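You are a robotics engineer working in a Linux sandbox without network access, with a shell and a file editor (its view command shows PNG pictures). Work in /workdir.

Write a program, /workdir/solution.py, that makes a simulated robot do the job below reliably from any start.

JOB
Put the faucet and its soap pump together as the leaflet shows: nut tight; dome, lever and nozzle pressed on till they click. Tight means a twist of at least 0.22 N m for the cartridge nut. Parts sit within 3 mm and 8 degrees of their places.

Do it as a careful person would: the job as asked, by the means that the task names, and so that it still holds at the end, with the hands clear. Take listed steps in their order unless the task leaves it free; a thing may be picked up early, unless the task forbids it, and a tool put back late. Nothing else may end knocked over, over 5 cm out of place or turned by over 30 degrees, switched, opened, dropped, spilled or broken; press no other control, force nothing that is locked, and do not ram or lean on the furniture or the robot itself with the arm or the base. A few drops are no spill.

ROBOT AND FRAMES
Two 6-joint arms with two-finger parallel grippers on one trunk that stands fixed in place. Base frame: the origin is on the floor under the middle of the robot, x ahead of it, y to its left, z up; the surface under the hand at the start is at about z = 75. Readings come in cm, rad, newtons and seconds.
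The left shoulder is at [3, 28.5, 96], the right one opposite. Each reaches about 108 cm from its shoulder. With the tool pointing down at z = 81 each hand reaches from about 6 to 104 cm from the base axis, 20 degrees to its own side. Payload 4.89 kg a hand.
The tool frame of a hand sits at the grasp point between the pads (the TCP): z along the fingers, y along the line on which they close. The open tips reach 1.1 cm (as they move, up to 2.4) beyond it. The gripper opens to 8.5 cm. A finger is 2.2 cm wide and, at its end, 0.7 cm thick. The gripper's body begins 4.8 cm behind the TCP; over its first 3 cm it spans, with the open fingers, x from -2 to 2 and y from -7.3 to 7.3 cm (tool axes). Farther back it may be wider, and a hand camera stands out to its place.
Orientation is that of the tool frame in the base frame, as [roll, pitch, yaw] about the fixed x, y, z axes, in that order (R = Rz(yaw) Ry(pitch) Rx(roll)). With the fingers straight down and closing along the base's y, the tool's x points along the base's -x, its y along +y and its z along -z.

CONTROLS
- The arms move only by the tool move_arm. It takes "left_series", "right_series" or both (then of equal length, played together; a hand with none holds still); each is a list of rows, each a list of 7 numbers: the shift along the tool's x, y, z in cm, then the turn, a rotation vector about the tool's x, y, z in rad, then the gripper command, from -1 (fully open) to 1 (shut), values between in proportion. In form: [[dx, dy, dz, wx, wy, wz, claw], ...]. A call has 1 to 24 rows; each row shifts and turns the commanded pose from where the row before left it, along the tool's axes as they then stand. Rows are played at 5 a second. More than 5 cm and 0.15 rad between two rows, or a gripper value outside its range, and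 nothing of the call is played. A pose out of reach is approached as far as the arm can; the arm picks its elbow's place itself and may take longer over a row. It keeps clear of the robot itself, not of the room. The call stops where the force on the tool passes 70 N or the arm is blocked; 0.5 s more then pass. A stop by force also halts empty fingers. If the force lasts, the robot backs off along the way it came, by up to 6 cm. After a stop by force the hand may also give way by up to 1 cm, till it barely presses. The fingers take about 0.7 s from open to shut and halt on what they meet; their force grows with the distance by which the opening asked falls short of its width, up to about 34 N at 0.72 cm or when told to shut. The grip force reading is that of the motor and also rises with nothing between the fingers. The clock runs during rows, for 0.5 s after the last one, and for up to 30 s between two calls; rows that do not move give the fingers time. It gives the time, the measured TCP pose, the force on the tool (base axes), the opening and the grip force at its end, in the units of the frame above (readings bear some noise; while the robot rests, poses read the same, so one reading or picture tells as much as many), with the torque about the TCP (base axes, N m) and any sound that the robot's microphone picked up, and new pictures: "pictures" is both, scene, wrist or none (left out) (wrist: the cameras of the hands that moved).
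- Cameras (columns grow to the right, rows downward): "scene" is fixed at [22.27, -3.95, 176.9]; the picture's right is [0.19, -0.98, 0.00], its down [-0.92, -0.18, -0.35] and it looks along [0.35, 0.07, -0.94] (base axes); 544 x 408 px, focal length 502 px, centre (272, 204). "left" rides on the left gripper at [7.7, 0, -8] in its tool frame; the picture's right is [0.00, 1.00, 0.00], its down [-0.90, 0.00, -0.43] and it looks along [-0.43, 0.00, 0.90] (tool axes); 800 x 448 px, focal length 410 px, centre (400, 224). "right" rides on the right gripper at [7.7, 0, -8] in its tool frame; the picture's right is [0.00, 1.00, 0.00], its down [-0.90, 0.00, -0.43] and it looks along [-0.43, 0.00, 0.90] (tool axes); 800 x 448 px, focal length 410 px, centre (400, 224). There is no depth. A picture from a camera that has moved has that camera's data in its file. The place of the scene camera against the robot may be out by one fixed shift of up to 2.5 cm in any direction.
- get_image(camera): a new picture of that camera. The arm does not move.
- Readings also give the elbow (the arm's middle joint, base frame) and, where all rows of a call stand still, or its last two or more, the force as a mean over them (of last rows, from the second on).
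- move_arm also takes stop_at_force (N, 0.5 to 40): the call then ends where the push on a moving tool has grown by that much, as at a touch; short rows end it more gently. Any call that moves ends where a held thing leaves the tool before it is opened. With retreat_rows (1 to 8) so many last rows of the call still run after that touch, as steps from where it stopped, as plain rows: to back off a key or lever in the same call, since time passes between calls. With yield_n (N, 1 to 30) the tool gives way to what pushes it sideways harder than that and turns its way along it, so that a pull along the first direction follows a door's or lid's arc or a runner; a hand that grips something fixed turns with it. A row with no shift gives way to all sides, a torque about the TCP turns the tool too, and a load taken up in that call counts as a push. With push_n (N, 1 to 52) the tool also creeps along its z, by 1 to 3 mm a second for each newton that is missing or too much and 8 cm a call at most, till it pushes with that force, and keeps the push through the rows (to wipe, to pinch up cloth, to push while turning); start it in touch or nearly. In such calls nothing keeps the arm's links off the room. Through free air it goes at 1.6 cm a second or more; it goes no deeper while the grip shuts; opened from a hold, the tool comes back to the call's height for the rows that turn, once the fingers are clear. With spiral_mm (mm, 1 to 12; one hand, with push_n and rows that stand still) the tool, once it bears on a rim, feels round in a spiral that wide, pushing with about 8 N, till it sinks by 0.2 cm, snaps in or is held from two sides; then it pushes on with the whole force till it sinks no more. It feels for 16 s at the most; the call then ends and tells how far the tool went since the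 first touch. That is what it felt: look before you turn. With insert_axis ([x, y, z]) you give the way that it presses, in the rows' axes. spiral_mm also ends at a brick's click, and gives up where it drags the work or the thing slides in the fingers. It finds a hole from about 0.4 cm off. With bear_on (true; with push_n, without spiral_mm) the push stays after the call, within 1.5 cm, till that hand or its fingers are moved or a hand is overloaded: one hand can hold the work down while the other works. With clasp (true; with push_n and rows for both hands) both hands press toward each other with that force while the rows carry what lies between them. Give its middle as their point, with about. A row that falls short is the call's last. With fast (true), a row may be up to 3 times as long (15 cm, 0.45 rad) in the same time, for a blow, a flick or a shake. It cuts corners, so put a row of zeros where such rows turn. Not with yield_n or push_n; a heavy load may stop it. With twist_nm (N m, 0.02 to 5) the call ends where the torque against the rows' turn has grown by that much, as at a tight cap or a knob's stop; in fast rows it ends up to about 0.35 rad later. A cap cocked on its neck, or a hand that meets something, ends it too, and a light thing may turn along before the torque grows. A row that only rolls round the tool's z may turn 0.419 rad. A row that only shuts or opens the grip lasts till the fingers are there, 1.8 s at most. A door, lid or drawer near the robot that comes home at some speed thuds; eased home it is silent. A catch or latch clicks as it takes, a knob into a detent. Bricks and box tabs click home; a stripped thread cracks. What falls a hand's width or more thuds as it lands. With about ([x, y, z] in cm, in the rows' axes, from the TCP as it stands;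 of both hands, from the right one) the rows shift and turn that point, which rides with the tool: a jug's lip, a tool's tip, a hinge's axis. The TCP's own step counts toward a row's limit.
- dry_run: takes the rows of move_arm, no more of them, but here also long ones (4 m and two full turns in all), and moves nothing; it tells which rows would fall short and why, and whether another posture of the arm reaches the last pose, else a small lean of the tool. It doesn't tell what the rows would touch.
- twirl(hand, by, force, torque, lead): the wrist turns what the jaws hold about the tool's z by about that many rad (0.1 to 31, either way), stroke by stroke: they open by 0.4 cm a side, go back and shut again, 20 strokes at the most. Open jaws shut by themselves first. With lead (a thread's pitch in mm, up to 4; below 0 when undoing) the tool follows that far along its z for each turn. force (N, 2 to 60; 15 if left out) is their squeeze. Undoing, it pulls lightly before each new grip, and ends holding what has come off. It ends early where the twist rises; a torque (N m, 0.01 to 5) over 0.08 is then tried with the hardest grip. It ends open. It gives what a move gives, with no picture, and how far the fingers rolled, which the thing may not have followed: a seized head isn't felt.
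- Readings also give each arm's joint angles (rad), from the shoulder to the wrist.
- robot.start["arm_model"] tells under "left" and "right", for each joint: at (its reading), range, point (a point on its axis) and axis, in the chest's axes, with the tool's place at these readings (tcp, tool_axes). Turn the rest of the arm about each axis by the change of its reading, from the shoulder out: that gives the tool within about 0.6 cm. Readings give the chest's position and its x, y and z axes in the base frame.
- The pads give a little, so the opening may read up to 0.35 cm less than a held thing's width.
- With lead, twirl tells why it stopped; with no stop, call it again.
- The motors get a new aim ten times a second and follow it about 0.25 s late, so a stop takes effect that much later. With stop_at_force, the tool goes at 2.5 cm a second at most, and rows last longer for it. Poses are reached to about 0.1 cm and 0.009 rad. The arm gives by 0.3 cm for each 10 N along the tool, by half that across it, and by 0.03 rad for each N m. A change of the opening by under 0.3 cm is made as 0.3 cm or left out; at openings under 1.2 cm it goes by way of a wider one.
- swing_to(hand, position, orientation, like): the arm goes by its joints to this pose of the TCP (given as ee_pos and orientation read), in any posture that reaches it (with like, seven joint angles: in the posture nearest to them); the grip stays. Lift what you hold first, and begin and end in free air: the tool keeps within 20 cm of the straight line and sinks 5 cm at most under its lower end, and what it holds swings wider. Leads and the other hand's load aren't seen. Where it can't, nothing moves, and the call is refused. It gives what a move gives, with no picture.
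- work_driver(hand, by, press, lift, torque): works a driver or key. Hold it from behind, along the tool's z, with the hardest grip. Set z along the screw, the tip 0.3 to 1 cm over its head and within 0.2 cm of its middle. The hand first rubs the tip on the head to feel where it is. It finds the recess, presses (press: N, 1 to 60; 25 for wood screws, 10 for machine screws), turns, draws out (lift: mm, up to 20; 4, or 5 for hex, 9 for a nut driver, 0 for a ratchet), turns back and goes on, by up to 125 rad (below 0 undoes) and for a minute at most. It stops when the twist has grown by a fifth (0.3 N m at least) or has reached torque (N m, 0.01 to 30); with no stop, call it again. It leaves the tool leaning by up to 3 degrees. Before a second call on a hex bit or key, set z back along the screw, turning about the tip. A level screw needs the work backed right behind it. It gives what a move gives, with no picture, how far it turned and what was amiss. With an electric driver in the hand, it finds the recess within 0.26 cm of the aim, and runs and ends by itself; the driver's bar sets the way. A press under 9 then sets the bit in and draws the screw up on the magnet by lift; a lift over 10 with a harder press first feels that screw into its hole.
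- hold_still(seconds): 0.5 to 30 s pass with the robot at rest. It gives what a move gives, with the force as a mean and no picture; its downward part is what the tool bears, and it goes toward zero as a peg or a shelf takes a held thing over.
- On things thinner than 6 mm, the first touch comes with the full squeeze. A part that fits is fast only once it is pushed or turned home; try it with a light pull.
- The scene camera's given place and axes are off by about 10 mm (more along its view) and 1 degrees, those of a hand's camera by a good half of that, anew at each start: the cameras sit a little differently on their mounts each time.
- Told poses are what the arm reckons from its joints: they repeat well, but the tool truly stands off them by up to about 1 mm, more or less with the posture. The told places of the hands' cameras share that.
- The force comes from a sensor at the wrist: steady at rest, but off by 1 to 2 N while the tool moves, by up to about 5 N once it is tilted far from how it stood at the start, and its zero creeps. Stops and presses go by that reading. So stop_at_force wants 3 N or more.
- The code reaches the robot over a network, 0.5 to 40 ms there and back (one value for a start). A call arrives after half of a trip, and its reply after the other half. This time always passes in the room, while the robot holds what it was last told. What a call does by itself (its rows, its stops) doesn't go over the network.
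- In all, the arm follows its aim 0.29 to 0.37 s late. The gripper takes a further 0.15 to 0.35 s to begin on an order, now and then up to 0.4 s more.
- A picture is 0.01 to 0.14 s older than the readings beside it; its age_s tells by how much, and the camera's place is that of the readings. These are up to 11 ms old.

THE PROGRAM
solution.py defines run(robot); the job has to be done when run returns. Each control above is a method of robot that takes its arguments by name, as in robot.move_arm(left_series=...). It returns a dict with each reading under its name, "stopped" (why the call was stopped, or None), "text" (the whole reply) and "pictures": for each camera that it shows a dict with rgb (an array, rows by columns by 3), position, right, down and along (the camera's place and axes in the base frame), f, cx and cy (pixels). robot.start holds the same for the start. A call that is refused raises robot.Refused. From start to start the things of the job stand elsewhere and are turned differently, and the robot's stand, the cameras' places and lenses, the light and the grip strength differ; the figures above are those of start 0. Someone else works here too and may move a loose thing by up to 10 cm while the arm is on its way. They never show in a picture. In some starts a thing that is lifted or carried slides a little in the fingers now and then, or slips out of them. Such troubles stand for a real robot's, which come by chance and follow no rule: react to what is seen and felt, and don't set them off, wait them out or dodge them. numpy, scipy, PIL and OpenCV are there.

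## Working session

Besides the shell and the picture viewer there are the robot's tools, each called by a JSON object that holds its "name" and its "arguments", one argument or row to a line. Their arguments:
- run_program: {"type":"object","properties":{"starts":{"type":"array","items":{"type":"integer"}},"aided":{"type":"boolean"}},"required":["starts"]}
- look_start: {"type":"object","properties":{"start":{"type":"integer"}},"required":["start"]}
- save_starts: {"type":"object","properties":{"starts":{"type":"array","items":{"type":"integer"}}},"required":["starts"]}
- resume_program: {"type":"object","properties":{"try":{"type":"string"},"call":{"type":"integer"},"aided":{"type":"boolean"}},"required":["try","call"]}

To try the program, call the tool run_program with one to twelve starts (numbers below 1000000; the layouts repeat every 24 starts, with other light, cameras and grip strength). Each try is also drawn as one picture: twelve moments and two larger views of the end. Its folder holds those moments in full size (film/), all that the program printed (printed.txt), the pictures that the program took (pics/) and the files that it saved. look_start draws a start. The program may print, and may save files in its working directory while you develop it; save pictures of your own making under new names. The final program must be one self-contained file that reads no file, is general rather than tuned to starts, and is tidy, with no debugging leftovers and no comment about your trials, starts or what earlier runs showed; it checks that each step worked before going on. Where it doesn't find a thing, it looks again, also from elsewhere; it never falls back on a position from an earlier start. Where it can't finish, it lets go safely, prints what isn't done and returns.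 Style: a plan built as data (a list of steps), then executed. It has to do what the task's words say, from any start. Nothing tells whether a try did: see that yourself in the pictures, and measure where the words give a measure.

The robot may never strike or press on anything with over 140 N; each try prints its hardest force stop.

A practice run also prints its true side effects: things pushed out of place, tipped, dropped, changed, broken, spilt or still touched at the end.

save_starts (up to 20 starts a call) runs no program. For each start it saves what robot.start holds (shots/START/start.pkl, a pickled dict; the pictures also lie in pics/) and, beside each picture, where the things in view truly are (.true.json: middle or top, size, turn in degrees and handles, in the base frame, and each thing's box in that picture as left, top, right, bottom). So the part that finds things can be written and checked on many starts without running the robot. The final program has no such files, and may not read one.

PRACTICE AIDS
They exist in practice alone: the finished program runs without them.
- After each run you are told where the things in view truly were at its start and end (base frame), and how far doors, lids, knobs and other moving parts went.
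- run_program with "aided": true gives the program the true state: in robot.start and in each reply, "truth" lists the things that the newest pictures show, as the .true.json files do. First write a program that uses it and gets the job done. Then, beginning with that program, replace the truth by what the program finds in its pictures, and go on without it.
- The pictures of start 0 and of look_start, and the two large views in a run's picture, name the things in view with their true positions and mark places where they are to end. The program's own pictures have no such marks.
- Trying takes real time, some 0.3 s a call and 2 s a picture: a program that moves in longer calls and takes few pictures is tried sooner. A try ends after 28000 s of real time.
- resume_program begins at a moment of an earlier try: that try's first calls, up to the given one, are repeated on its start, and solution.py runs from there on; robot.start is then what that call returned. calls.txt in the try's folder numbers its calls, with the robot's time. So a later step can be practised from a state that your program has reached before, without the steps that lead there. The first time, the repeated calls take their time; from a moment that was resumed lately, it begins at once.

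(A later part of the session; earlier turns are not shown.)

```bash
cd /workdir && cat dev/p3_vision.py dev/rec.py; cat dev/ed.py dev/summ.py dev/show.py
```

```text
# -------------------------------------------------------------------------------------- vision

BINS = 8
CELL = 0.3
LEVEL = 0.4


@dataclass(eq=False)
class Thing:
    """A shape at a pose, with how well the pictures bear it out (0 to 1)."""
    shape: Shape
    pose: np.ndarray
    score: float = 0.0

    @property
    def middle(self):
        return carry(self.pose, self.shape.middle)

    @property
    def skin(self):
        return carry(self.pose, self.shape.skin)

    def hides(self, points, eye):
        back = inverse(self.pose)
        return self.shape.hides(carry(back, points), carry(back, eye))

    def distance(self, points):
        return self.shape.distance(carry(inverse(self.pose), points))


@dataclass
class Camera:
    """How a hand camera truly sits against its told place."""
    correction: np.ndarray = field(default_factory=lambda: np.eye(4))


def ramp(values, zero, one):
    return np.clip((values - zero) / (one - zero), 0, 1)


def edge_strength(tensor, nx, ny):
    """The gradient along a normal, less what runs across it."""
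    along = tensor[..., 0] * nx * nx + 2 * tensor[..., 1] * nx * ny + tensor[..., 2] * ny * ny
    return np.sqrt(np.maximum(3 * along - 2 * (tensor[..., 0] + tensor[..., 2]), 0))


def saturate(strength):
    return strength ** 2 / (strength ** 2 + 49)


class View:
    """One picture of a hand camera, turned into edge and tint evidence."""

    def __init__(self, picture, camera, tool, opening):
        self.camera, self.tool = camera, tool
        self.told = shift(*picture["position"])
        self.told[:3, :3] = Rotation.from_matrix(np.c_[picture["right"], picture["down"], picture["along"]]).as_matrix()
        self.focal, self.centre = picture["f"], np.array([picture["cx"], picture["cy"]]) - 0.5
        self.fingers = Thing(fingers(round(opening, 1)), tool)
        rgb = cv2.GaussianBlur(np.asarray(picture["rgb"], np.float32), (0, 0), 0.8)
        self.size = np.array(rgb.shape[1::-1])
        layers = np.dstack([rgb, 2 * rgb[..., 1] - rgb[..., 0] - rgb[..., 2]])
        gx, gy = (cv2.Sobel(layers, -1, dx, 1 - dx, scale=1 / 8) for dx in (1, 0))
        light = cv2.GaussianBlur(rgb[..., 1], (0, 0), 6)
        gain = 220 / (light + 60) * (1 + 2.5 * ramp(light, 205, 235))   # edges fade in shade and in glare
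        self.tensor = np.dstack([(a * b).sum(2) * gain ** 2 for a, b in ((gx, gx), (gx, gy), (gy, gy))])
        red, green, blue = np.log(rgb + 8).transpose(2, 0, 1)
        greenness, warmth = green - (red + blue) / 2, red - blue
        bench = ramp(greenness, 0.04, 0.08) * ramp(abs(warmth), 0.45, 0.3)
        warmth = warmth - (np.median(warmth[bench > 0.9]) if np.any(bench > 0.9) else 0)
        plain = (1 - bench) * ramp(abs(warmth), 0.35, 0.2)
        glare = ramp(rgb.min(2), 195, 225)
        tints = {BRASS: np.maximum(ramp(warmth, 0.45, 0.8), 0.7 * glare), BLUE: ramp(warmth, -0.25, -0.55),
                 PLAIN: np.maximum(plain, 0.7 * glare), BENCH: np.maximum(bench, 0.6 * glare),
                 WOOD: np.maximum(ramp(warmth, 0.12, 0.25) * ramp(warmth, 1.1, 0.8), 0.6 * glare)}
        self.tints = np.dstack([(255 * tints[tint]).astype(np.uint8) for tint in sorted(tints)])

    @property
    def pose(self):
        return self.told @ self.camera.correction

    @property
    def eye(self):
        return self.pose[:3, 3]

    def project(self, points):
        local = carry(inverse(self.pose), points)
        return local[..., :2] / np.maximum(local[..., 2:], 0.5) * self.focal + self.centre

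    def holds(self, pixels, margin=2):
        return np.all((pixels > margin) & (pixels < self.size - 1 - margin), axis=-1)

    def shows(self, points, screens=()):
        """Which points lie in the picture, behind neither the fingers nor a screen."""
        seen = self.holds(self.project(points))
        for screen in (self.fingers, *screens):
            if seen.any():
                seen[seen] = ~screen.hides(points[seen], self.eye)
        return seen

    def share_of(self, thing, screens=()):
        return self.shows(thin(thing.skin, 40), screens).mean()

    def tint_at(self, points, tints):
        pixels = np.rint(self.project(points)).astype(int)
        return self.tints[pixels[:, 1], pixels[:, 0], tints] / 255

    def outline(self, thing, screens=()):
        """The thing's edge samples that show here, in its own frame."""
        points, directions = thing.shape.edges(carry(inverse(thing.pose), self.eye))
        seen = self.shows(carry(thing.pose, points), screens)
        return points[seen], directions[seen]

    def match(self, points, directions, width):
        """For edge samples: their picture normals, the offsets of the edges near them, and trust in those."""
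        pixels = self.project(points)
        along = self.project(points + 0.01 * directions) - pixels
        normals = np.c_[-along[:, 1], along[:, 0]] / (norm(along)[:, None] + 1e-12)
        steps = np.arange(-int(2.5 * width + 2), int(2.5 * width + 2) + 0.1, 0.5 if width < 3 else 1.0)
        probes = (pixels[:, None] + steps[:, None] * normals[:, None]).astype(np.float32)
        strength = edge_strength(cv2.remap(self.tensor, probes, None, cv2.INTER_CUBIC), normals[:, :1], normals[:, 1:])
        before, here, after = strength[:, :-2], strength[:, 1:-1], strength[:, 2:]
        peak = (here > before) & (here >= after)
        fraction = np.where(peak, 0.5 * (before - after) / np.minimum(before - 2 * here + after, -1e-6), 0)
        offsets = steps[1:-1] + fraction * (steps[1] - steps[0])
        weights = peak * saturate(here) * np.exp(-0.5 * (offsets / width) ** 2)
        total = weights.sum(1)
        return normals, (weights * offsets).sum(1) / (total + 1e-9), np.minimum(total, 1)

    def open_area(self, screens, height):
        """A picture mask of where points at this height are not covered by the fingers or a screen."""
        mask = np.full(self.size[::-1], 255, np.uint8)
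        for screen in (self.fingers, *screens):
            for solid in screen.shape.solids:
                points = carry(screen.pose, solid.skin(2.0))
                points = points[(points[:, 2] > height + 0.3) & (carry(inverse(self.pose), points)[:, 2] > 0.5)]
                if len(points) > 2:
                    cv2.fillConvexPoly(mask, cv2.convexHull(self.project(points).astype(np.int32)), 0)
        return cv2.erode(mask, np.ones((5, 5), np.uint8))

    def level_edges(self):
        """For each direction bin, how near each pixel is to a level edge that runs that way."""
        pose = self.pose
        spot = pose[:3, 3] + pose[:3, 2] * (pose[2, 3] - TABLE) / max(-pose[2, 2], 0.3)
        size = 2 * max(1, round(0.1 * self.focal / norm(spot - pose[:3, 3]))) + 1
        maps = []
        for angle in np.arange(BINS) * np.pi / BINS:
            dx, dy = self.project(spot + turn(Z, angle)[:3, 0]) - self.project(spot)
            strength = edge_strength(self.tensor, *np.float32([-dy, dx] / np.hypot(dx, dy)))
            maps.append(cv2.dilate((255 * saturate(0.7 * strength)).astype(np.uint8), np.ones((size, size), np.uint8)))
        return np.dstack(maps)


def fit(thing, views, slack, widths, screens=(), axes=None, camera=None):
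    """The thing moved till its edges lie on those in the views.

    slack is how far it may shift along and turn about the axes (of the base, by default); widths are
    the search ranges in pixels, one for each round. A given camera is calibrated along the way.
    """
    pivot = shift(*thing.middle) if axes is None else axes
    stiffness = 1 / np.r_[slack, [1.0] * 3, [0.02] * 3] ** 2
    twist, moved = np.zeros(6), thing
    for round_, width in enumerate(widths):
        if round_ % 3 == 0:
            outlines = [view.outline(moved, screens) for view in views]
        state = np.r_[twist, np.zeros(6) if camera is None else to_twist(camera.correction)]
        hessian, pull = np.diag(stiffness), -stiffness * state
        for view, (points, directions) in zip(views, outlines):
            if len(points) == 0:
                continue
            points = carry(moved.pose, points)
            normals, offsets, trust = view.match(points, directions @ moved.pose[:3, :3].T, width)
            local = carry(inverse(view.pose), points)
            slope = np.c_[normals, -np.sum(normals * local[:, :2], axis=1) / local[:, 2]] * view.focal / local[:, 2:]
            slope_at_pivot = slope @ view.pose[:3, :3].T @ pivot[:3, :3]
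            jacobian = np.c_[slope_at_pivot, np.cross(carry(inverse(pivot), points) - twist[:3], slope_at_pivot),
                             np.c_[slope, np.cross(local, slope)] * -float(view.camera is camera)]
            weighted = jacobian.T * (trust / (trust + 0.3) / (3 * max(width, 1)) ** 2)
            hessian, pull = hessian + weighted @ jacobian, pull + weighted @ offsets
        step = np.linalg.solve(hessian, pull)
        twist = np.r_[twist[:3] + step[:3], rotvec(turn(step[3:6]) @ turn(twist[3:]))]
        moved = Thing(thing.shape, pivot @ from_twist(twist) @ inverse(pivot) @ thing.pose)
        if camera is not None:
            camera.correction = camera.correction @ from_twist(step[6:])
    moved.score = support(moved, views, screens)
    return moved


def support(thing, views, screens=(), rivals=()):
    """How well the views show the thing's edges and tints, from 0 to 1; edges that the rivals explain do not count."""
    edges, tints = [], []
    for view in views:
        points, directions = view.outline(thing, screens)
        for rival in rivals:
            theirs = carry(rival.pose, rival.shape.edges(carry(inverse(rival.pose), view.eye), 0.08)[0])
            apart = cKDTree(view.project(theirs[view.shows(theirs, set(rivals) - {rival})])).query(
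                view.project(carry(thing.pose, points)))[0] > 0.18 * view.focal / norm(thing.middle - view.eye)
            points, directions = points[apart], directions[apart]
        if len(points):
            width = max(1.0, 0.06 * view.focal / norm(thing.middle - view.eye))
            edges.append(view.match(carry(thing.pose, points), directions @ thing.pose[:3, :3].T, width)[2])
        points, kinds = top_face(thing)
        seen = view.shows(points, (thing, *screens))
        tints.append(view.tint_at(points[seen], kinds[seen]))
    if sum(map(len, edges)) < 20 or sum(map(len, tints)) < 3:
        return 0.0
    return np.concatenate(edges).mean() * (0.4 + 0.6 * np.concatenate(tints).mean())


def top_face(thing):
    """Points well inside what shows of a thing from straight above, with their tints."""
    skin = thing.skin
    low, high = skin.min(0), skin.max(0)
    step = np.clip(np.sqrt(np.prod((high - low)[:2])) / 14, 0.2, 1.5)
    grid = np.mgrid[low[0]:high[0]:step, low[1]:high[1]:step].reshape(2, -1).T
    points = np.c_[grid, np.full(len(grid), high[2] + 0.1)]
    live = np.arange(len(points))
    while len(live):
        drop = thing.distance(points[live])
        points[live, 2] -= np.where(drop > 0.02, np.maximum(drop, 0.06), 0)
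        live = live[(drop > 0.02) & (points[live, 2] > low[2])]
    points = points[thing.distance(points - 0.18 * Z) < -0.08]
    local = carry(inverse(thing.pose), points)
    nearest = np.argmin([solid.distance(local) for solid in thing.shape.solids], axis=0)
    return points, np.array([solid.tint for solid in thing.shape.solids])[nearest]


class Atlas:
    """The views laid over each other on a grid of the table, one map for each height."""

    def __init__(self, views, low, high, screens=(), rim=13.0):
        self.views, self.screens = views, screens
        self.rim = int(rim / CELL) + 1
        self.origin = np.asarray(low, float)[:2]
        self.cells = np.ceil((np.asarray(high)[:2] - self.origin) / CELL).astype(int) + 1
        self.evidence = [np.dstack([view.level_edges(), view.tints]) for view in views]
        self.maps = {}

    def level(self, index):
        if index not in self.maps:
            height = TABLE + index * LEVEL
            grid = np.indices(self.cells + 2 * self.rim).transpose(1, 2, 0) - self.rim
            points = np.dstack([self.origin + CELL * grid, np.full(grid.shape[:2], height)])
            total = np.zeros((*grid.shape[:2], self.evidence[0].shape[2]), np.float32)
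            weights = np.zeros(grid.shape[:2], np.float32)
            for view, evidence in zip(self.views, self.evidence):
                pixels = view.project(points).astype(np.float32)
                steepness = (view.eye[2] - height) / norm(view.eye - points)
                weight = cv2.remap(view.open_area(self.screens, height), pixels, None, cv2.INTER_NEAREST) / 255
                weight = (weight * steepness ** 4).astype(np.float32)
                total += weight[..., None] * cv2.remap(evidence, pixels, None, cv2.INTER_NEAREST)
                weights += weight
            mean = (total + 0.05 * 70) / (weights[..., None] + 0.05)
            self.maps[index] = np.ascontiguousarray(mean.transpose(2, 0, 1).astype(np.uint16))
        return self.maps[index]

    def mean(self, points, channels):
        """For each cell, the mean evidence at the points if they were laid down there."""
        total = np.zeros(self.cells, np.uint16)
        corners = np.rint(points[:, :2] / CELL).astype(int) + self.rim
        levels = np.rint((points[:, 2] - TABLE) / LEVEL).astype(int)
        for (i, j), level, channel in zip(corners, levels, channels):
            total += self.level(level)[channel, i:i + self.cells[0], j:j + self.cells[1]]
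        return total.astype(np.float32) / (255 * max(len(points), 1))

    def search(self, shape, rests, yaws, count, possible=lambda thing: True):
        """The likeliest few places of the shape in one of its resting poses."""
        found = []
        for rest in rests:
            rest = shift(*-carry(rest, shape.middle)[:2]) @ rest
            points, directions = shape.edges(carry(inverse(rest), (TABLE + 300) * Z))
            points, directions = carry(rest, points), directions @ rest[:3, :3].T
            level = np.flatnonzero(abs(directions[:, 2]) < 0.6)
            level = thin(level, 120)
            points, angles = points[level], heading(directions[level].T)
            face, kinds = (thin(column, 30) for column in top_face(Thing(shape, rest)))
            best, best_yaw = np.zeros(self.cells, np.float32), np.zeros(self.cells)
            for yaw in yaws:
                edges = self.mean(carry(turn(Z, yaw), points), np.rint((angles + yaw) * BINS / np.pi).astype(int) % BINS)
                score = edges * (0.3 + 0.7 * self.mean(carry(turn(Z, yaw), face), BINS + kinds))
                best_yaw[score > best] = yaw
                best = np.maximum(best, score)
            peaks = np.argwhere(best == cv2.dilate(best, np.ones((7, 7), np.uint8)))
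            found += [(best[i, j], i, j, best_yaw[i, j], rest) for i, j in peaks[np.argsort(-best[tuple(peaks.T)])[:200]]]
        likely = (Thing(shape, shift(*(self.origin + CELL * np.array([i, j]))) @ turn(Z, yaw) @ rest, score)
                  for score, i, j, yaw, rest in sorted(found, key=lambda place: -place[0]))
        return list(itertools.islice(filter(possible, likely), count))


def gap(points, things, enough=6.0):
    """The least distance from the points to any of the things, up to enough."""
    for thing in things:
        near = points[norm(points - thing.middle) < thing.shape.reach + enough]
        if len(near):
            enough = min(enough, thing.distance(near).min())
    return enough


def overlaps(thing, others):
    skin = thin(thing.skin, 150)
    return any(np.mean(other.distance(skin) < 0.1) > 0.2 for other in others
               if norm(other.middle - thing.middle) < other.shape.reach + thing.shape.reach)


def thin(items, count):
    return items[np.linspace(0, len(items) - 1, min(count, len(items))).astype(int)]


def all_yaws(shape):
    return np.linspace(-np.pi, np.pi, int(2 * np.pi * shape.reach / 0.45), endpoint=False)


# ---- development wrapper: records every call and every fit
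import pickle as _pickle, time as _time, traceback as _tb
_LOG=[]; _FITS=[]; _OUT=open('dev.txt','w')
def _say(*a):
    print(f'[{len(_LOG)-1}]',*a,file=_OUT); _OUT.flush()
np.set_printoptions(precision=2,suppress=True,linewidth=200)
class _Rec:
    def __init__(s,robot): s._r=robot; s.start=robot.start; s.Refused=robot.Refused; _LOG.append(('start',{},s._pack(robot.start)))
    def _pack(s,rep):
        rep=dict(rep); rep['pictures']={k:{**p,'rgb':cv2.imencode('.png',p['rgb'])[1]} for k,p in (rep.get('pictures') or {}).items()}; return rep
    def __getattr__(s,name):
        def call(**k):
            rep=getattr(s._r,name)(**k); _LOG.append((name,k,s._pack(rep)))
            h=k.get('hand') or ('left' if 'left_series' in k else 'right')
            opts={a:b for a,b in k.items() if 'series' not in a and a!='pictures'}
            extra=[l for l in rep['text'].split('\n') if not l.startswith(('left_','right_','chest','time_s','left joints','right joints','truth'))]
            rows=k.get(h+'_series',[])
            if name!='get_image' and (opts or extra or (len(rows)==1)):
                _say(name,h[0],len(rows),opts,'pos',rep[h+'_ee_pos'],'F',rep[h+'_force'],'w',rep[h+'_grip_width'],rep[h+'_finger_force'],' / '.join(extra).replace("the force on the tool changed by as much as was asked; the commanded pose now lies on the row's line, as far along as the tool got",'touch'))
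            return rep
        return call
_SHAPES={id(v):k for k,v in list(globals().items()) if isinstance(v,Shape)}
_vinit=View.__init__
def _vnew(s,pic,*a,**k): _vinit(s,pic,*a,**k); s.call=len(_LOG)-1
View.__init__=_vnew
_fit=fit
def fit(thing,views,slack,widths,screens=(),axes=None,camera=None):
    out=_fit(thing,views,slack,widths,screens,axes,camera)
    if len(views)==1 and _LOG and views[0].call==len(_LOG)-1 and _STATE.get('busy'):
        n=_SHAPES.get(id(thing.shape)); d=to_twist(inverse(thing.pose)@out.pose)
        _say('  fit',n,round(out.score,2),'moved',d[:3],np.degrees(d[3:]).round(1),'in deck',to_twist(inverse(_STATE['fitter'].bench.deck.pose)@out.pose)[:3])
        _FITS.append(dict(call=views[0].call,shape=n,pose=out.pose,score=out.score,corr=views[0].camera.correction,screens=[(_SHAPES.get(id(t.shape)),t.pose) for t in screens]))
    return out
_STATE={}
_choose=Planner.choose
def _c(s,things,kind,goals,*a,**k):
    t=_time.process_time(); g=_choose(s,things,kind,goals,*a,**k); _STATE['busy']=True
    if g: _say('CHOOSE',kind.name,g.arm.name,'cost',round(g.cost,1),'at',g.thing.pose[:3,3],'open',round(g.opening-g.grip.width,1),'grip',kind.grips.index(g.grip),'slant',np.degrees(lean(g.thing.pose@g.hold@DOWN)).round(),'goal',g.goal[:3,3].round(),np.degrees(lean(g.goal)).round(),'spin',np.degrees(heading(g.hold[:3,0])).round(),'slide',g.slide[:2],'cpu',round(_time.process_time()-t,1))
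    return g
Planner.choose=_c
_ex=Scout.examine
def _e(s,kind,spot,hints=()):
    busy=_STATE.get('busy'); _STATE['busy']=False; t=_time.process_time(); r=_ex(s,kind,spot,hints); _STATE['busy']=busy
    _say('EXAMINE',kind.name,'at',spot,'->',round(r.score,2),r.middle,'lean',np.degrees(lean(r.pose)).round(),'cpu',round(_time.process_time()-t)); 
    _FITS.append(dict(call=len(_LOG)-1,shape=_SHAPES.get(id(r.shape)),pose=r.pose,score=r.score,corr=[a for a in s.arms if a.name==_LOG[-1][1].get('camera')][0].camera.correction,screens=[]))
    return r
Scout.examine=_e
_co=Fitter.carry_out
def _cc(s,step): _say('STEP',step.title,round(_LOG[-1][2].get('time_s',0))); return _co(s,step)
Fitter.carry_out=_cc
_finit=Fitter.__init__
def _fi(s,*a): _finit(s,*a); _STATE['fitter']=s
Fitter.__init__=_fi
_tinit=Trouble.__init__
def _ti(s,*a): _tinit(s,*a); _say('TROUBLE',*a)
Trouble.__init__=_ti
_run=run
def run(robot):
    rec=_Rec(robot)
    try: _run(rec)
    except Exception: _say(_tb.format_exc()); print(_tb.format_exc().strip().split("\n")[-1][:150])
    finally:
        _pickle.dump(_LOG,open('log.pkl','wb')); _pickle.dump(_FITS,open('fits.pkl','wb'))
def sub(f,a,b):
    f='/workdir/dev/'+f; s=open(f).read(); assert s.count(a)==1,(f,a,s.count(a)); open(f,'w').write(s.replace(a,b))
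def between(f,start,end,b):
    """replaces from the start marker up to (not including) the end marker"""
    f='/workdir/dev/'+f; s=open(f).read(); assert s.count(start)==1,(f,start,s.count(start)); i=s.index(start); j=len(s) if end is None else s.index(end,i+1); open(f,'w').write(s[:i]+b+s[j:])
import sys,glob,re
for d in sorted(glob.glob(f'/workdir/runs/{sys.argv[1]}*'),key=lambda d:int(d.split('start')[1])):
    try: L=open(d+'/dev.txt').read().split('\n')
    except Exception: print(d,'no log'); continue
    calls=open(d+'/calls.txt').read().strip().split('\n')[-1]
    print('==',d.split('/')[-1],calls[:14],'snaps',sum('snap' in l for l in L))
    last=''
    for l in L:
        if 'CHOOSE' in l: last=' '.join(l.split('CHOOSE')[1].split(' at ')[0].split())
        if 'TROUBLE' in l: print('   ',l.replace('TROUBLE ','')[:110],'|',last)
        if 'thud' in l or 'crack' in l: print('   ',l[:6],'heard',re.findall('thud|crack',l))
    err=[l for l in L if re.match(r'^\S*(Error|Refused|Exception)',l)]
    if err: print('    EXC',err[-1][:200])
from util import *
S=module()
run=sys.argv[1]; d=glob.glob(f'/workdir/runs/{run}')[0]
log=pickle.load(open(d+'/log.pkl','rb')); fits=pickle.load(open(d+'/fits.pkl','rb'))
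calls=sorted({f['call'] for f in fits}); 
if len(sys.argv)>2: calls=[int(c) for c in sys.argv[2:]]
ims=[]
for c in calls:
    n,k,r=log[c]; r=unpack(r); h=k['camera']; last=[x[2] for x in log[:c] if 'left_ee_pos' in x[2]][-1]
    fs=[f for f in fits if f['call']==c]; cam=S.Camera()
    if fs: cam.correction=fs[0]['corr']
    v=S.View(r['pictures'][h],cam,toolpose(S,last,h),last[h+'_grip_width']); im=np.ascontiguousarray(v.rgb[...,::-1])
    best={}
    for f in fs:
        if f['shape'] not in best or f['score']>=best[f['shape']]['score']: best[f['shape']]=f
    for i,f in enumerate(best.values()):
        t=S.Thing(getattr(S,f['shape']),f['pose']); P,_=v.outline(t,[S.Thing(getattr(S,a),p) for a,p in f['screens'] if a])
        for q in v.project(S.carry(t.pose,P)): cv2.circle(im,(int(round(q[0])),int(round(q[1]))),1,[(255,0,255),(0,0,255),(255,255,0)][i%3],-1)
    im=im[::-1,::-1][:,160:640].copy(); cv2.putText(im,f'{c} '+' '.join(f"{f['shape']} {f['score']:.2f}" for f in best.values()),(5,440),0,.55,(0,255,255),2); ims.append(im)
mont(ims,4 if len(ims)>3 else len(ims))
```

```bash
cd /workdir && sed -n 1,400p runs/023_start43/dev.txt | cut -c1-210 | head -120
```

```text
[0] STEP find the deck and the parts 0
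[44] STEP lower bearing ring over the body 0
[44] CHOOSE bearing ring right cost 3.2 at [ 55.72 -22.13  74.96] open 1.4 grip 0 slant 0.0 goal [67.  3. 83.] 0.0 spin -180.0 slide [0. 0.] cpu 2.0
[46]   fit RING 0.92 moved [-0.04  0.02  0.01] [ 0.  -0.1  0.1] in deck [10.83 25.52 -7.03]
[46]   fit LEVER 0.53 moved [-0.08 -0.02 -0.  ] [-0.  0. -0.] in deck [12.87 12.45 -7.01]
[46]   fit RING 0.92 moved [ 0. -0. -0.] [ 0. -0.  0.] in deck [10.83 25.52 -7.03]
[48] move_arm r 13 {'stop_at_force': 5.0} pos [55.67, -22.1, 78.66] F [-0.7, -0.5, -0.5] w 6.52 0.1 
[49] move_arm r 5 {'stop_at_force': 5.0} pos [55.67, -22.09, 77.23] F [-0.1, -0.4, -0.8] w 6.52 0.1 
[50]   fit RING 0.92 moved [-0.01 -0.04  0.01] [ 0.  -0.2  0.1] in deck [10.84 25.56 -7.02]
[51] move_arm r 1 {} pos [55.67, -22.09, 77.24] F [0.1, -0.5, -0.7] w 5.04 35.8 
[55]   fit RING 0.89 moved [ 0.02 -0.05 -0.05] [-0.  -0.5  0. ] in deck [-0.08  0.02  9.29]
[55]   fit DECK 0.8 moved [ 0.02  0.01 -0.01] [ 0.  0. -0.] in deck [ 0.02  0.01 -0.01]
[57] move_arm r 3 {'stop_at_force': 5.0} pos [66.45, 3.45, 92.84] F [0.0, 0.1, -1.2] w 5.04 35.8 
[58] move_arm r 17 {'stop_at_force': 5.0} pos [66.46, 3.44, 87.19] F [0.3, 0.5, -2.0] w 5.04 36.3 stopped in row 16 (right hand): touch
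[59] move_arm r 1 {} pos [66.44, 3.36, 87.33] F [0.1, 0.1, -1.3] w 5.98 0.0 
[61]   fit RING 0.6 moved [0.08 0.04 0.23] [-0.6  0.4 -0.1] in deck [0.08 0.04 1.03]
[61]   fit RING 0.81 moved [0.08 0.01 0.05] [ 1.  -1.2  0.1] in deck [0.08 0.01 1.45]
[61] TROUBLE the bearing ring does not sit right
[66] CHOOSE bearing ring right cost 4.7 at [ 91.5  -33.61  74.9 ] open 1.4 grip 0 slant 0.0 goal [67.  3. 83.] 0.0 spin 150.0 slide [0. 0.] cpu 1.7
[69]   fit RING 0.89 moved [-0.01  0.    0.06] [-0.1 -0.2 -0. ] in deck [-24.99  36.99  -7.04]
[69]   fit RING 0.89 moved [-0.  0.  0.] [-0. -0. -0.] in deck [-24.99  36.99  -7.04]
[71] move_arm r 13 {'stop_at_force': 5.0} pos [91.47, -33.6, 78.79] F [-0.1, -1.1, -0.5] w 6.55 0.1 
[72] move_arm r 5 {'stop_at_force': 5.0} pos [91.47, -33.57, 77.22] F [-0.5, -0.4, -1.1] w 6.55 0.0 
[73]   fit RING 0.9 moved [-0.02 -0.02  0.01] [-0.  -0.1 -0. ] in deck [-24.97  37.01  -7.03]
[74] move_arm r 1 {} pos [91.46, -33.57, 77.23] F [-0.4, -0.5, -0.6] w 5.18 35.2 
[78]   fit RING 0.9 moved [-0.07  0.    0.06] [-0.1 -0.1 -0. ] in deck [0.06 0.07 9.41]
[78]   fit DECK 0.78 moved [ 0.02  0.   -0.01] [ 0. -0. -0.] in deck [ 0.02  0.   -0.01]
[80] move_arm r 3 {'stop_at_force': 5.0} pos [66.54, 3.48, 92.81] F [-0.7, -0.5, -0.3] w 5.18 35.4 
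[81] move_arm r 17 {'stop_at_force': 5.0} pos [66.54, 3.45, 87.55] F [-0.1, -1.0, -2.0] w 5.18 35.3 stopped in row 15 (right hand): touch
[82] move_arm r 1 {} pos [66.54, 3.44, 87.55] F [-0.6, -0.9, -2.0] w 6.08 0.1 
[84]   fit RING 0.6 moved [ 0.06 -0.03  0.16] [-0.4 -1.6 -0.1] in deck [ 0.06 -0.03  0.96]
[84]   fit RING 0.76 moved [ 0.16 -0.05  0.23] [-0.1 -0.7 -0. ] in deck [ 0.16 -0.05  1.63]
[84] TROUBLE the bearing ring does not sit right
[89]   fit RING 0.8 moved [-0.07 -0.03  0.  ] [-0. -0.  0.] in deck [-0.07 -0.03  0.8 ]
[89]   fit RING 0.73 moved [-0.1  -0.05  0.  ] [-0.  0.  0.] in deck [-0.1  -0.05  1.4 ]
[96] EXAMINE bearing ring at [66.6   3.43 83.2 ] -> 0.7 [66.56  3.48 83.2 ] lean 0.0 cpu 5
[96] STEP make room for the spout 0
[96] CHOOSE bearing ring left cost 12.8 at [66.37  3.45 83.63] open 1.4 grip 0 slant 1.0 goal [67.  3. 88.] 0.0 spin -30.0 slide [ 0.61 -0.35] cpu 7.9
[96] CHOOSE bearing ring right cost 7.5 at [66.37  3.45 83.63] open 1.4 grip 0 slant 1.0 goal [ 59. -20.  75.] 0.0 spin 0.0 slide [0. 0.] cpu 4.3
[96] CHOOSE bearing ring right cost 7.5 at [66.37  3.45 83.63] open 1.4 grip 0 slant 1.0 goal [ 59. -20.  75.] 0.0 spin 0.0 slide [0. 0.] cpu 4.0
[99]   fit RING 0.81 moved [0.02 0.04 0.02] [ 0.  -0.1  0. ] in deck [ 0.18 -0.01  1.65]
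[99]   fit SPOUT_REST 0.75 moved [ 0.03  0.12 -0.  ] [ 0.  0. -0.] in deck [  0.33 -16.24  -7.06]
[99]   fit PUMP_BLOCK 0.68 moved [-0.08  0.02 -0.  ] [ 0.  -0.   0.1] in deck [ -5.49 -27.05  -7.  ]
[99]   fit SPOUT 0.68 moved [-0.05  0.03 -0.02] [-0.2  0.3 -0.4] in deck [-10.09  -4.77  -6.53]
[99]   fit NUT 0.78 moved [-0.06  0.   -0.  ] [-0. -0. -0.] in deck [-3.59 21.74 -7.07]
[99]   fit RING 0.81 moved [0. 0. 0.] [-0. -0. -0.] in deck [ 0.18 -0.01  1.65]
[101] move_arm r 13 {'stop_at_force': 5.0} pos [66.4, 3.37, 87.33] F [-0.6, -0.2, -0.9] w 6.55 0.1 
[102] move_arm r 5 {'stop_at_force': 5.0} pos [66.36, 3.44, 85.84] F [-0.4, 0.7, -0.6] w 6.55 0.1 
[103]   fit RING 0.83 moved [-0.05 -0.03 -0.02] [-0.   0.  -0.4] in deck [ 0.14 -0.04  1.63]
[104] move_arm r 1 {} pos [66.36, 3.46, 85.85] F [0.0, 1.3, 0.3] w 5.18 35.6 
[108]   fit RING 0.9 moved [-0.17 -0.01 -0.07] [0.  1.5 0. ] in deck [ 6.88 23.05 -5.61]
[108]   fit RING 0.9 moved [-0.11 -0.01 -0.01] [0.  0.9 0. ] in deck [ 6.93 23.05 -5.55]
[108]   fit RING 0.82 moved [-0.28 -0.01  0.43] [-0.   2.7  0.1] in deck [ 6.76 23.04 -5.8 ]
[108]   fit RING 0.36 moved [-0.61 -0.01  0.28] [0.  5.9 0.1] in deck [ 6.44 23.05 -6.65]
[108]   fit RING 0.23 moved [-0.64  0.    0.35] [0.1 3.  0. ] in deck [ 6.41 23.06 -7.28]
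[108]   fit RING 0.69 moved [ 0.05 -0.   -0.43] [ 0.1  0.2 -0. ] in deck [ 7.1  23.06 -5.26]
[108]   fit RING 0.68 moved [ 0.38 -0.01 -0.18] [-0.   0.8  0. ] in deck [ 6.73 23.05 -5.71]
[108]   fit RING 0.78 moved [ 0.28 -0.01  0.32] [0.  3.7 0.1] in deck [ 6.63 23.05 -5.91]
[108]   fit RING 0.39 moved [-0.04 -0.01  0.48] [0.  5.4 0.1] in deck [ 6.3  23.05 -6.45]
[108]   fit RING 0.38 moved [-0.3   0.    0.58] [ 0.   3.9 -0. ] in deck [ 6.04 23.05 -7.05]
[108]   fit RING 0.37 moved [ 0.35 -0.   -0.26] [-0.   1.3 -0.1] in deck [ 6.7  23.06 -5.1 ]
[108]   fit RING 0.66 moved [-0.66 -0.01  0.09] [-0.1  1.5  0.1] in deck [ 7.09 23.06 -5.44]
[108]   fit RING 0.36 moved [-0.71  0.01  0.15] [0.  2.6 0.3] in deck [ 7.04 23.07 -6.08]
[108]   fit RING 0.12 moved [-0.41  0.02  0.21] [-0.   1.1  0.5] in deck [ 7.34 23.08 -6.72]
[108]   fit RING 0.09 moved [ 0.15  0.   -0.14] [-0.  -0.6  0. ] in deck [ 7.89 23.06 -7.77]
[108]   fit RING 0.66 moved [-0.42  0.01 -0.24] [ 0.  -2.5  0.3] in deck [ 7.33 23.07 -5.07]
[108]   fit RING 0.57 moved [ 0.25 -0.01 -0.05] [-0.3  3.6  0.2] in deck [ 6.67 23.05 -5.5 ]
[108]   fit RING 0.5 moved [-0.04 -0.01 -0.06] [-0.3  5.4  0.1] in deck [ 6.52 23.05 -5.95]
[108]   fit RING 0.41 moved [ 0.29 -0.   -0.3 ] [-0.3  1.4  0.2] in deck [ 6.58 23.06 -5.73]
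[108]   fit RING 0.37 moved [-0.04 -0.   -0.15] [-0.6  1.3  0.4] in deck [ 6.49 23.05 -6.09]
[108]   fit RING 0.45 moved [ 0.1  -0.01 -0.24] [-0.3 -1.1  0.3] in deck [ 6.6  23.06 -5.63]
[108]   fit RING 0.41 moved [-0.18 -0.01 -0.14] [-0.3  2.1  0.2] in deck [ 6.46 23.05 -6.07]
[108]   fit RING 0.49 moved [ 0.04 -0.01 -0.22] [-0.2 -2.4  0.2] in deck [ 6.66 23.05 -5.64]
[108]   fit RING 0.39 moved [-0.23 -0.01 -0.15] [-0.2  0.9  0.2] in deck [ 6.48 23.05 -6.13]
[108]   fit RING 0.55 moved [-0.08 -0.01 -0.22] [-0.1  1.   0.1] in deck [ 6.65 23.06 -5.63]
[108]   fit RING 0.46 moved [-0.34 -0.01 -0.15] [-0.1 -0.6  0.1] in deck [ 6.45 23.05 -6.16]
[108]   fit RING 0.46 moved [-0.13 -0.01 -0.27] [-0.   0.6  0. ] in deck [ 6.68 23.05 -5.73]
[108]   fit RING 0.52 moved [-0.31 -0.01  0.03] [ 0.  -1.1 -0.1] in deck [ 6.6  23.05 -6.09]
[108]   fit RING 0.82 moved [-0.08 -0.01 -0.11] [ 0.  -5.2  0. ] in deck [ 6.87 23.05 -5.62]
[108]   fit RING 0.55 moved [-0.32 -0.01  0.21] [-0.   1.1  0. ] in deck [ 6.68 23.04 -5.97]
[108]   fit RING 0.9 moved [-0.11 -0.01 -0.01] [0.  0.9 0. ] in deck [ 6.93 23.05 -5.55]
[108]   fit RING 0.82 moved [-0.28 -0.01  0.43] [-0.   2.7  0.1] in deck [ 6.76 23.04 -5.8 ]
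[108]   fit RING 0.86 moved [-0.15 -0.01  0.04] [-0.   8.1  0. ] in deck [ 6.97 23.05 -5.51]
[108]   fit RING 0.61 moved [-0.2  -0.01  0.33] [0.  4.7 0.1] in deck [ 6.87 23.05 -5.93]
[108]   fit RING 0.39 moved [-0.02 -0.    0.16] [-0.1  6.2 -0.2] in deck [ 7.14 23.06 -5.36]
[108]   fit RING 0.5 moved [-0.18 -0.01  0.21] [0.  7.4 0. ] in deck [ 6.96 23.05 -6.07]
[108]   fit RING 0.32 moved [-0.06 -0.    0.08] [-0.2  5.9 -0.4] in deck [ 7.19 23.06 -5.44]
[108]   fit RING 0.36 moved [-0.06 -0.01  0.22] [-0.1  7.1 -0.3] in deck [ 7.13 23.05 -6.01]
[108]   fit RING 0.29 moved [-0.06 -0.02  0.09] [-0.3  6.8 -0.4] in deck [ 7.25 23.05 -5.41]
[108]   fit RING 0.22 moved [-0.03 -0.01 -0.  ] [-0.2  2.9 -0.2] in deck [ 7.32 23.05 -6.16]
[108]   fit RING 0.25 moved [-0.1  -0.01  0.13] [0.5 9.4 0.4] in deck [ 7.25 23.05 -5.38]
[108]   fit RING 0.18 moved [-0.05  0.   -0.21] [ 0.2 -2.7  0.2] in deck [ 7.51 23.06 -6.28]
[108]   fit RING 0.12 moved [-0.02 -0.01  0.09] [-0.2  1.5 -0.2] in deck [ 7.38 23.05 -5.3 ]
[108]   fit RING 0.2 moved [-0.04  0.02 -0.34] [ 0.8 -1.1  0.6] in deck [ 7.7  23.08 -6.28]
[108]   fit RING 0.2 moved [-0.03 -0.   -0.08] [ 0.8 -0.4  0.5] in deck [ 7.56 23.06 -5.34]
[108]   fit RING 0.16 moved [ 0.09  0.   -0.15] [ 0.6 -4.3  0.4] in deck [ 7.68 23.06 -5.97]
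[108]   fit RING 0.9 moved [-0.06  0.   -0.07] [ 0.   0.6 -0. ] in deck [ 6.87 23.05 -5.61]
[108]   fit RING 0.9 moved [-0.06  0.   -0.07] [ 0.   0.6 -0. ] in deck [ 6.87 23.05 -5.61]
[108]   fit RING 0.9 moved [-0.1   0.   -0.09] [ 0.  2. -0.] in deck [ 6.88 23.05 -5.61]
[108]   fit RING 0.9 moved [-0.01 -0.01 -0.  ] [ 0.  -1.8 -0. ] in deck [ 6.87 23.05 -5.62]
[108]   fit DECK 0.0 moved [-0.05 -0.01  0.  ] [ 0. -0.  0.] in deck [-0.05 -0.01  0.  ]
[110] move_arm r 6 {'stop_at_force': 3.5} pos [59.37, -19.57, 77.24] F [-0.1, -0.6, -0.2] w 5.18 35.8 stopped in row 6 (right hand): touch
[111] move_arm r 1 {} pos [59.36, -19.57, 77.24] F [-0.4, -0.7, -0.6] w 6.08 0.0 
[118] EXAMINE bearing ring at [ 59.49 -19.61  75.36] -> 0.82 [ 59.51 -19.59  75.35] lean 0.0 cpu 1
[118] STEP spout over the body 0
[118] CHOOSE spout left cost 5.5 at [76.62  8.23 75.48] open 1.4 grip 0 slant 8.0 goal [67.  3. 84.] 0.0 spin 30.0 slide [0. 0.] cpu 0.7
[122]   fit SPOUT 0.82 moved [ 0.1  -0.03  0.07] [ 0.2 -0.8  0.8] in deck [-10.06  -4.95  -6.46]
[122]   fit SPOUT 0.82 moved [ 0.   -0.01  0.  ] [-0.1  0.  -0.1] in deck [-10.06  -4.95  -6.46]
[124] move_arm l 13 {'stop_at_force': 5.0} pos [76.7, 8.78, 80.32] F [0.0, -0.6, 0.6] w 6.52 0.1 
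[125] move_arm l 5 {'stop_at_force': 5.0} pos [76.42, 8.77, 78.84] F [0.1, -0.5, 0.7] w 6.52 0.0 
[126]   fit SPOUT 0.91 moved [-0.04  0.02  0.  ] [-0.1  0.3 -0.4] in deck [-10.07  -4.9   -6.45]
[127] move_arm l 1 {} pos [76.42, 8.75, 78.86] F [0.2, -0.7, 0.7] w 5.04 35.6 
[130] move_arm l 1 {} pos [66.61, 3.49, 94.76] F [0.4, -0.4, -1.5] w 5.04 35.8 
[131]   fit SPOUT 0.89 moved [-0.12 -0.1  -0.03] [-2.5  4.1 -0.2] in deck [-0.11 -0.14  9.38]
[131]   fit SPOUT 0.88 moved [-0.1  -0.09 -0.01] [-2.4  4.1 -0. ] in deck [-0.09 -0.12  9.4 ]
[131]   fit SPOUT 0.63 moved [-0.06 -0.1  -0.09] [-0.4  0.1  0.1] in deck [ 0.11 -0.05  8.65]
[131]   fit SPOUT 0.52 moved [-0.28 -0.2  -0.08] [-0.2  0.2 -0.3] in deck [ 0.05 -0.06  7.98]
[131]   fit SPOUT 0.42 moved [-0.48 -0.29 -0.22] [-1.3  2.6 -1.4] in deck [ 0.01 -0.05  7.16]
[131]   fit SPOUT 0.67 moved [ 0.1   0.02 -0.05] [-1.6  2.5  1.6] in deck [-0.05 -0.11 10.04]
[131]   fit SPOUT 0.5 moved [ 0.14  0.03 -0.03] [-1.9  2.   2.1] in deck [-0.43 -0.35  9.2 ]
```

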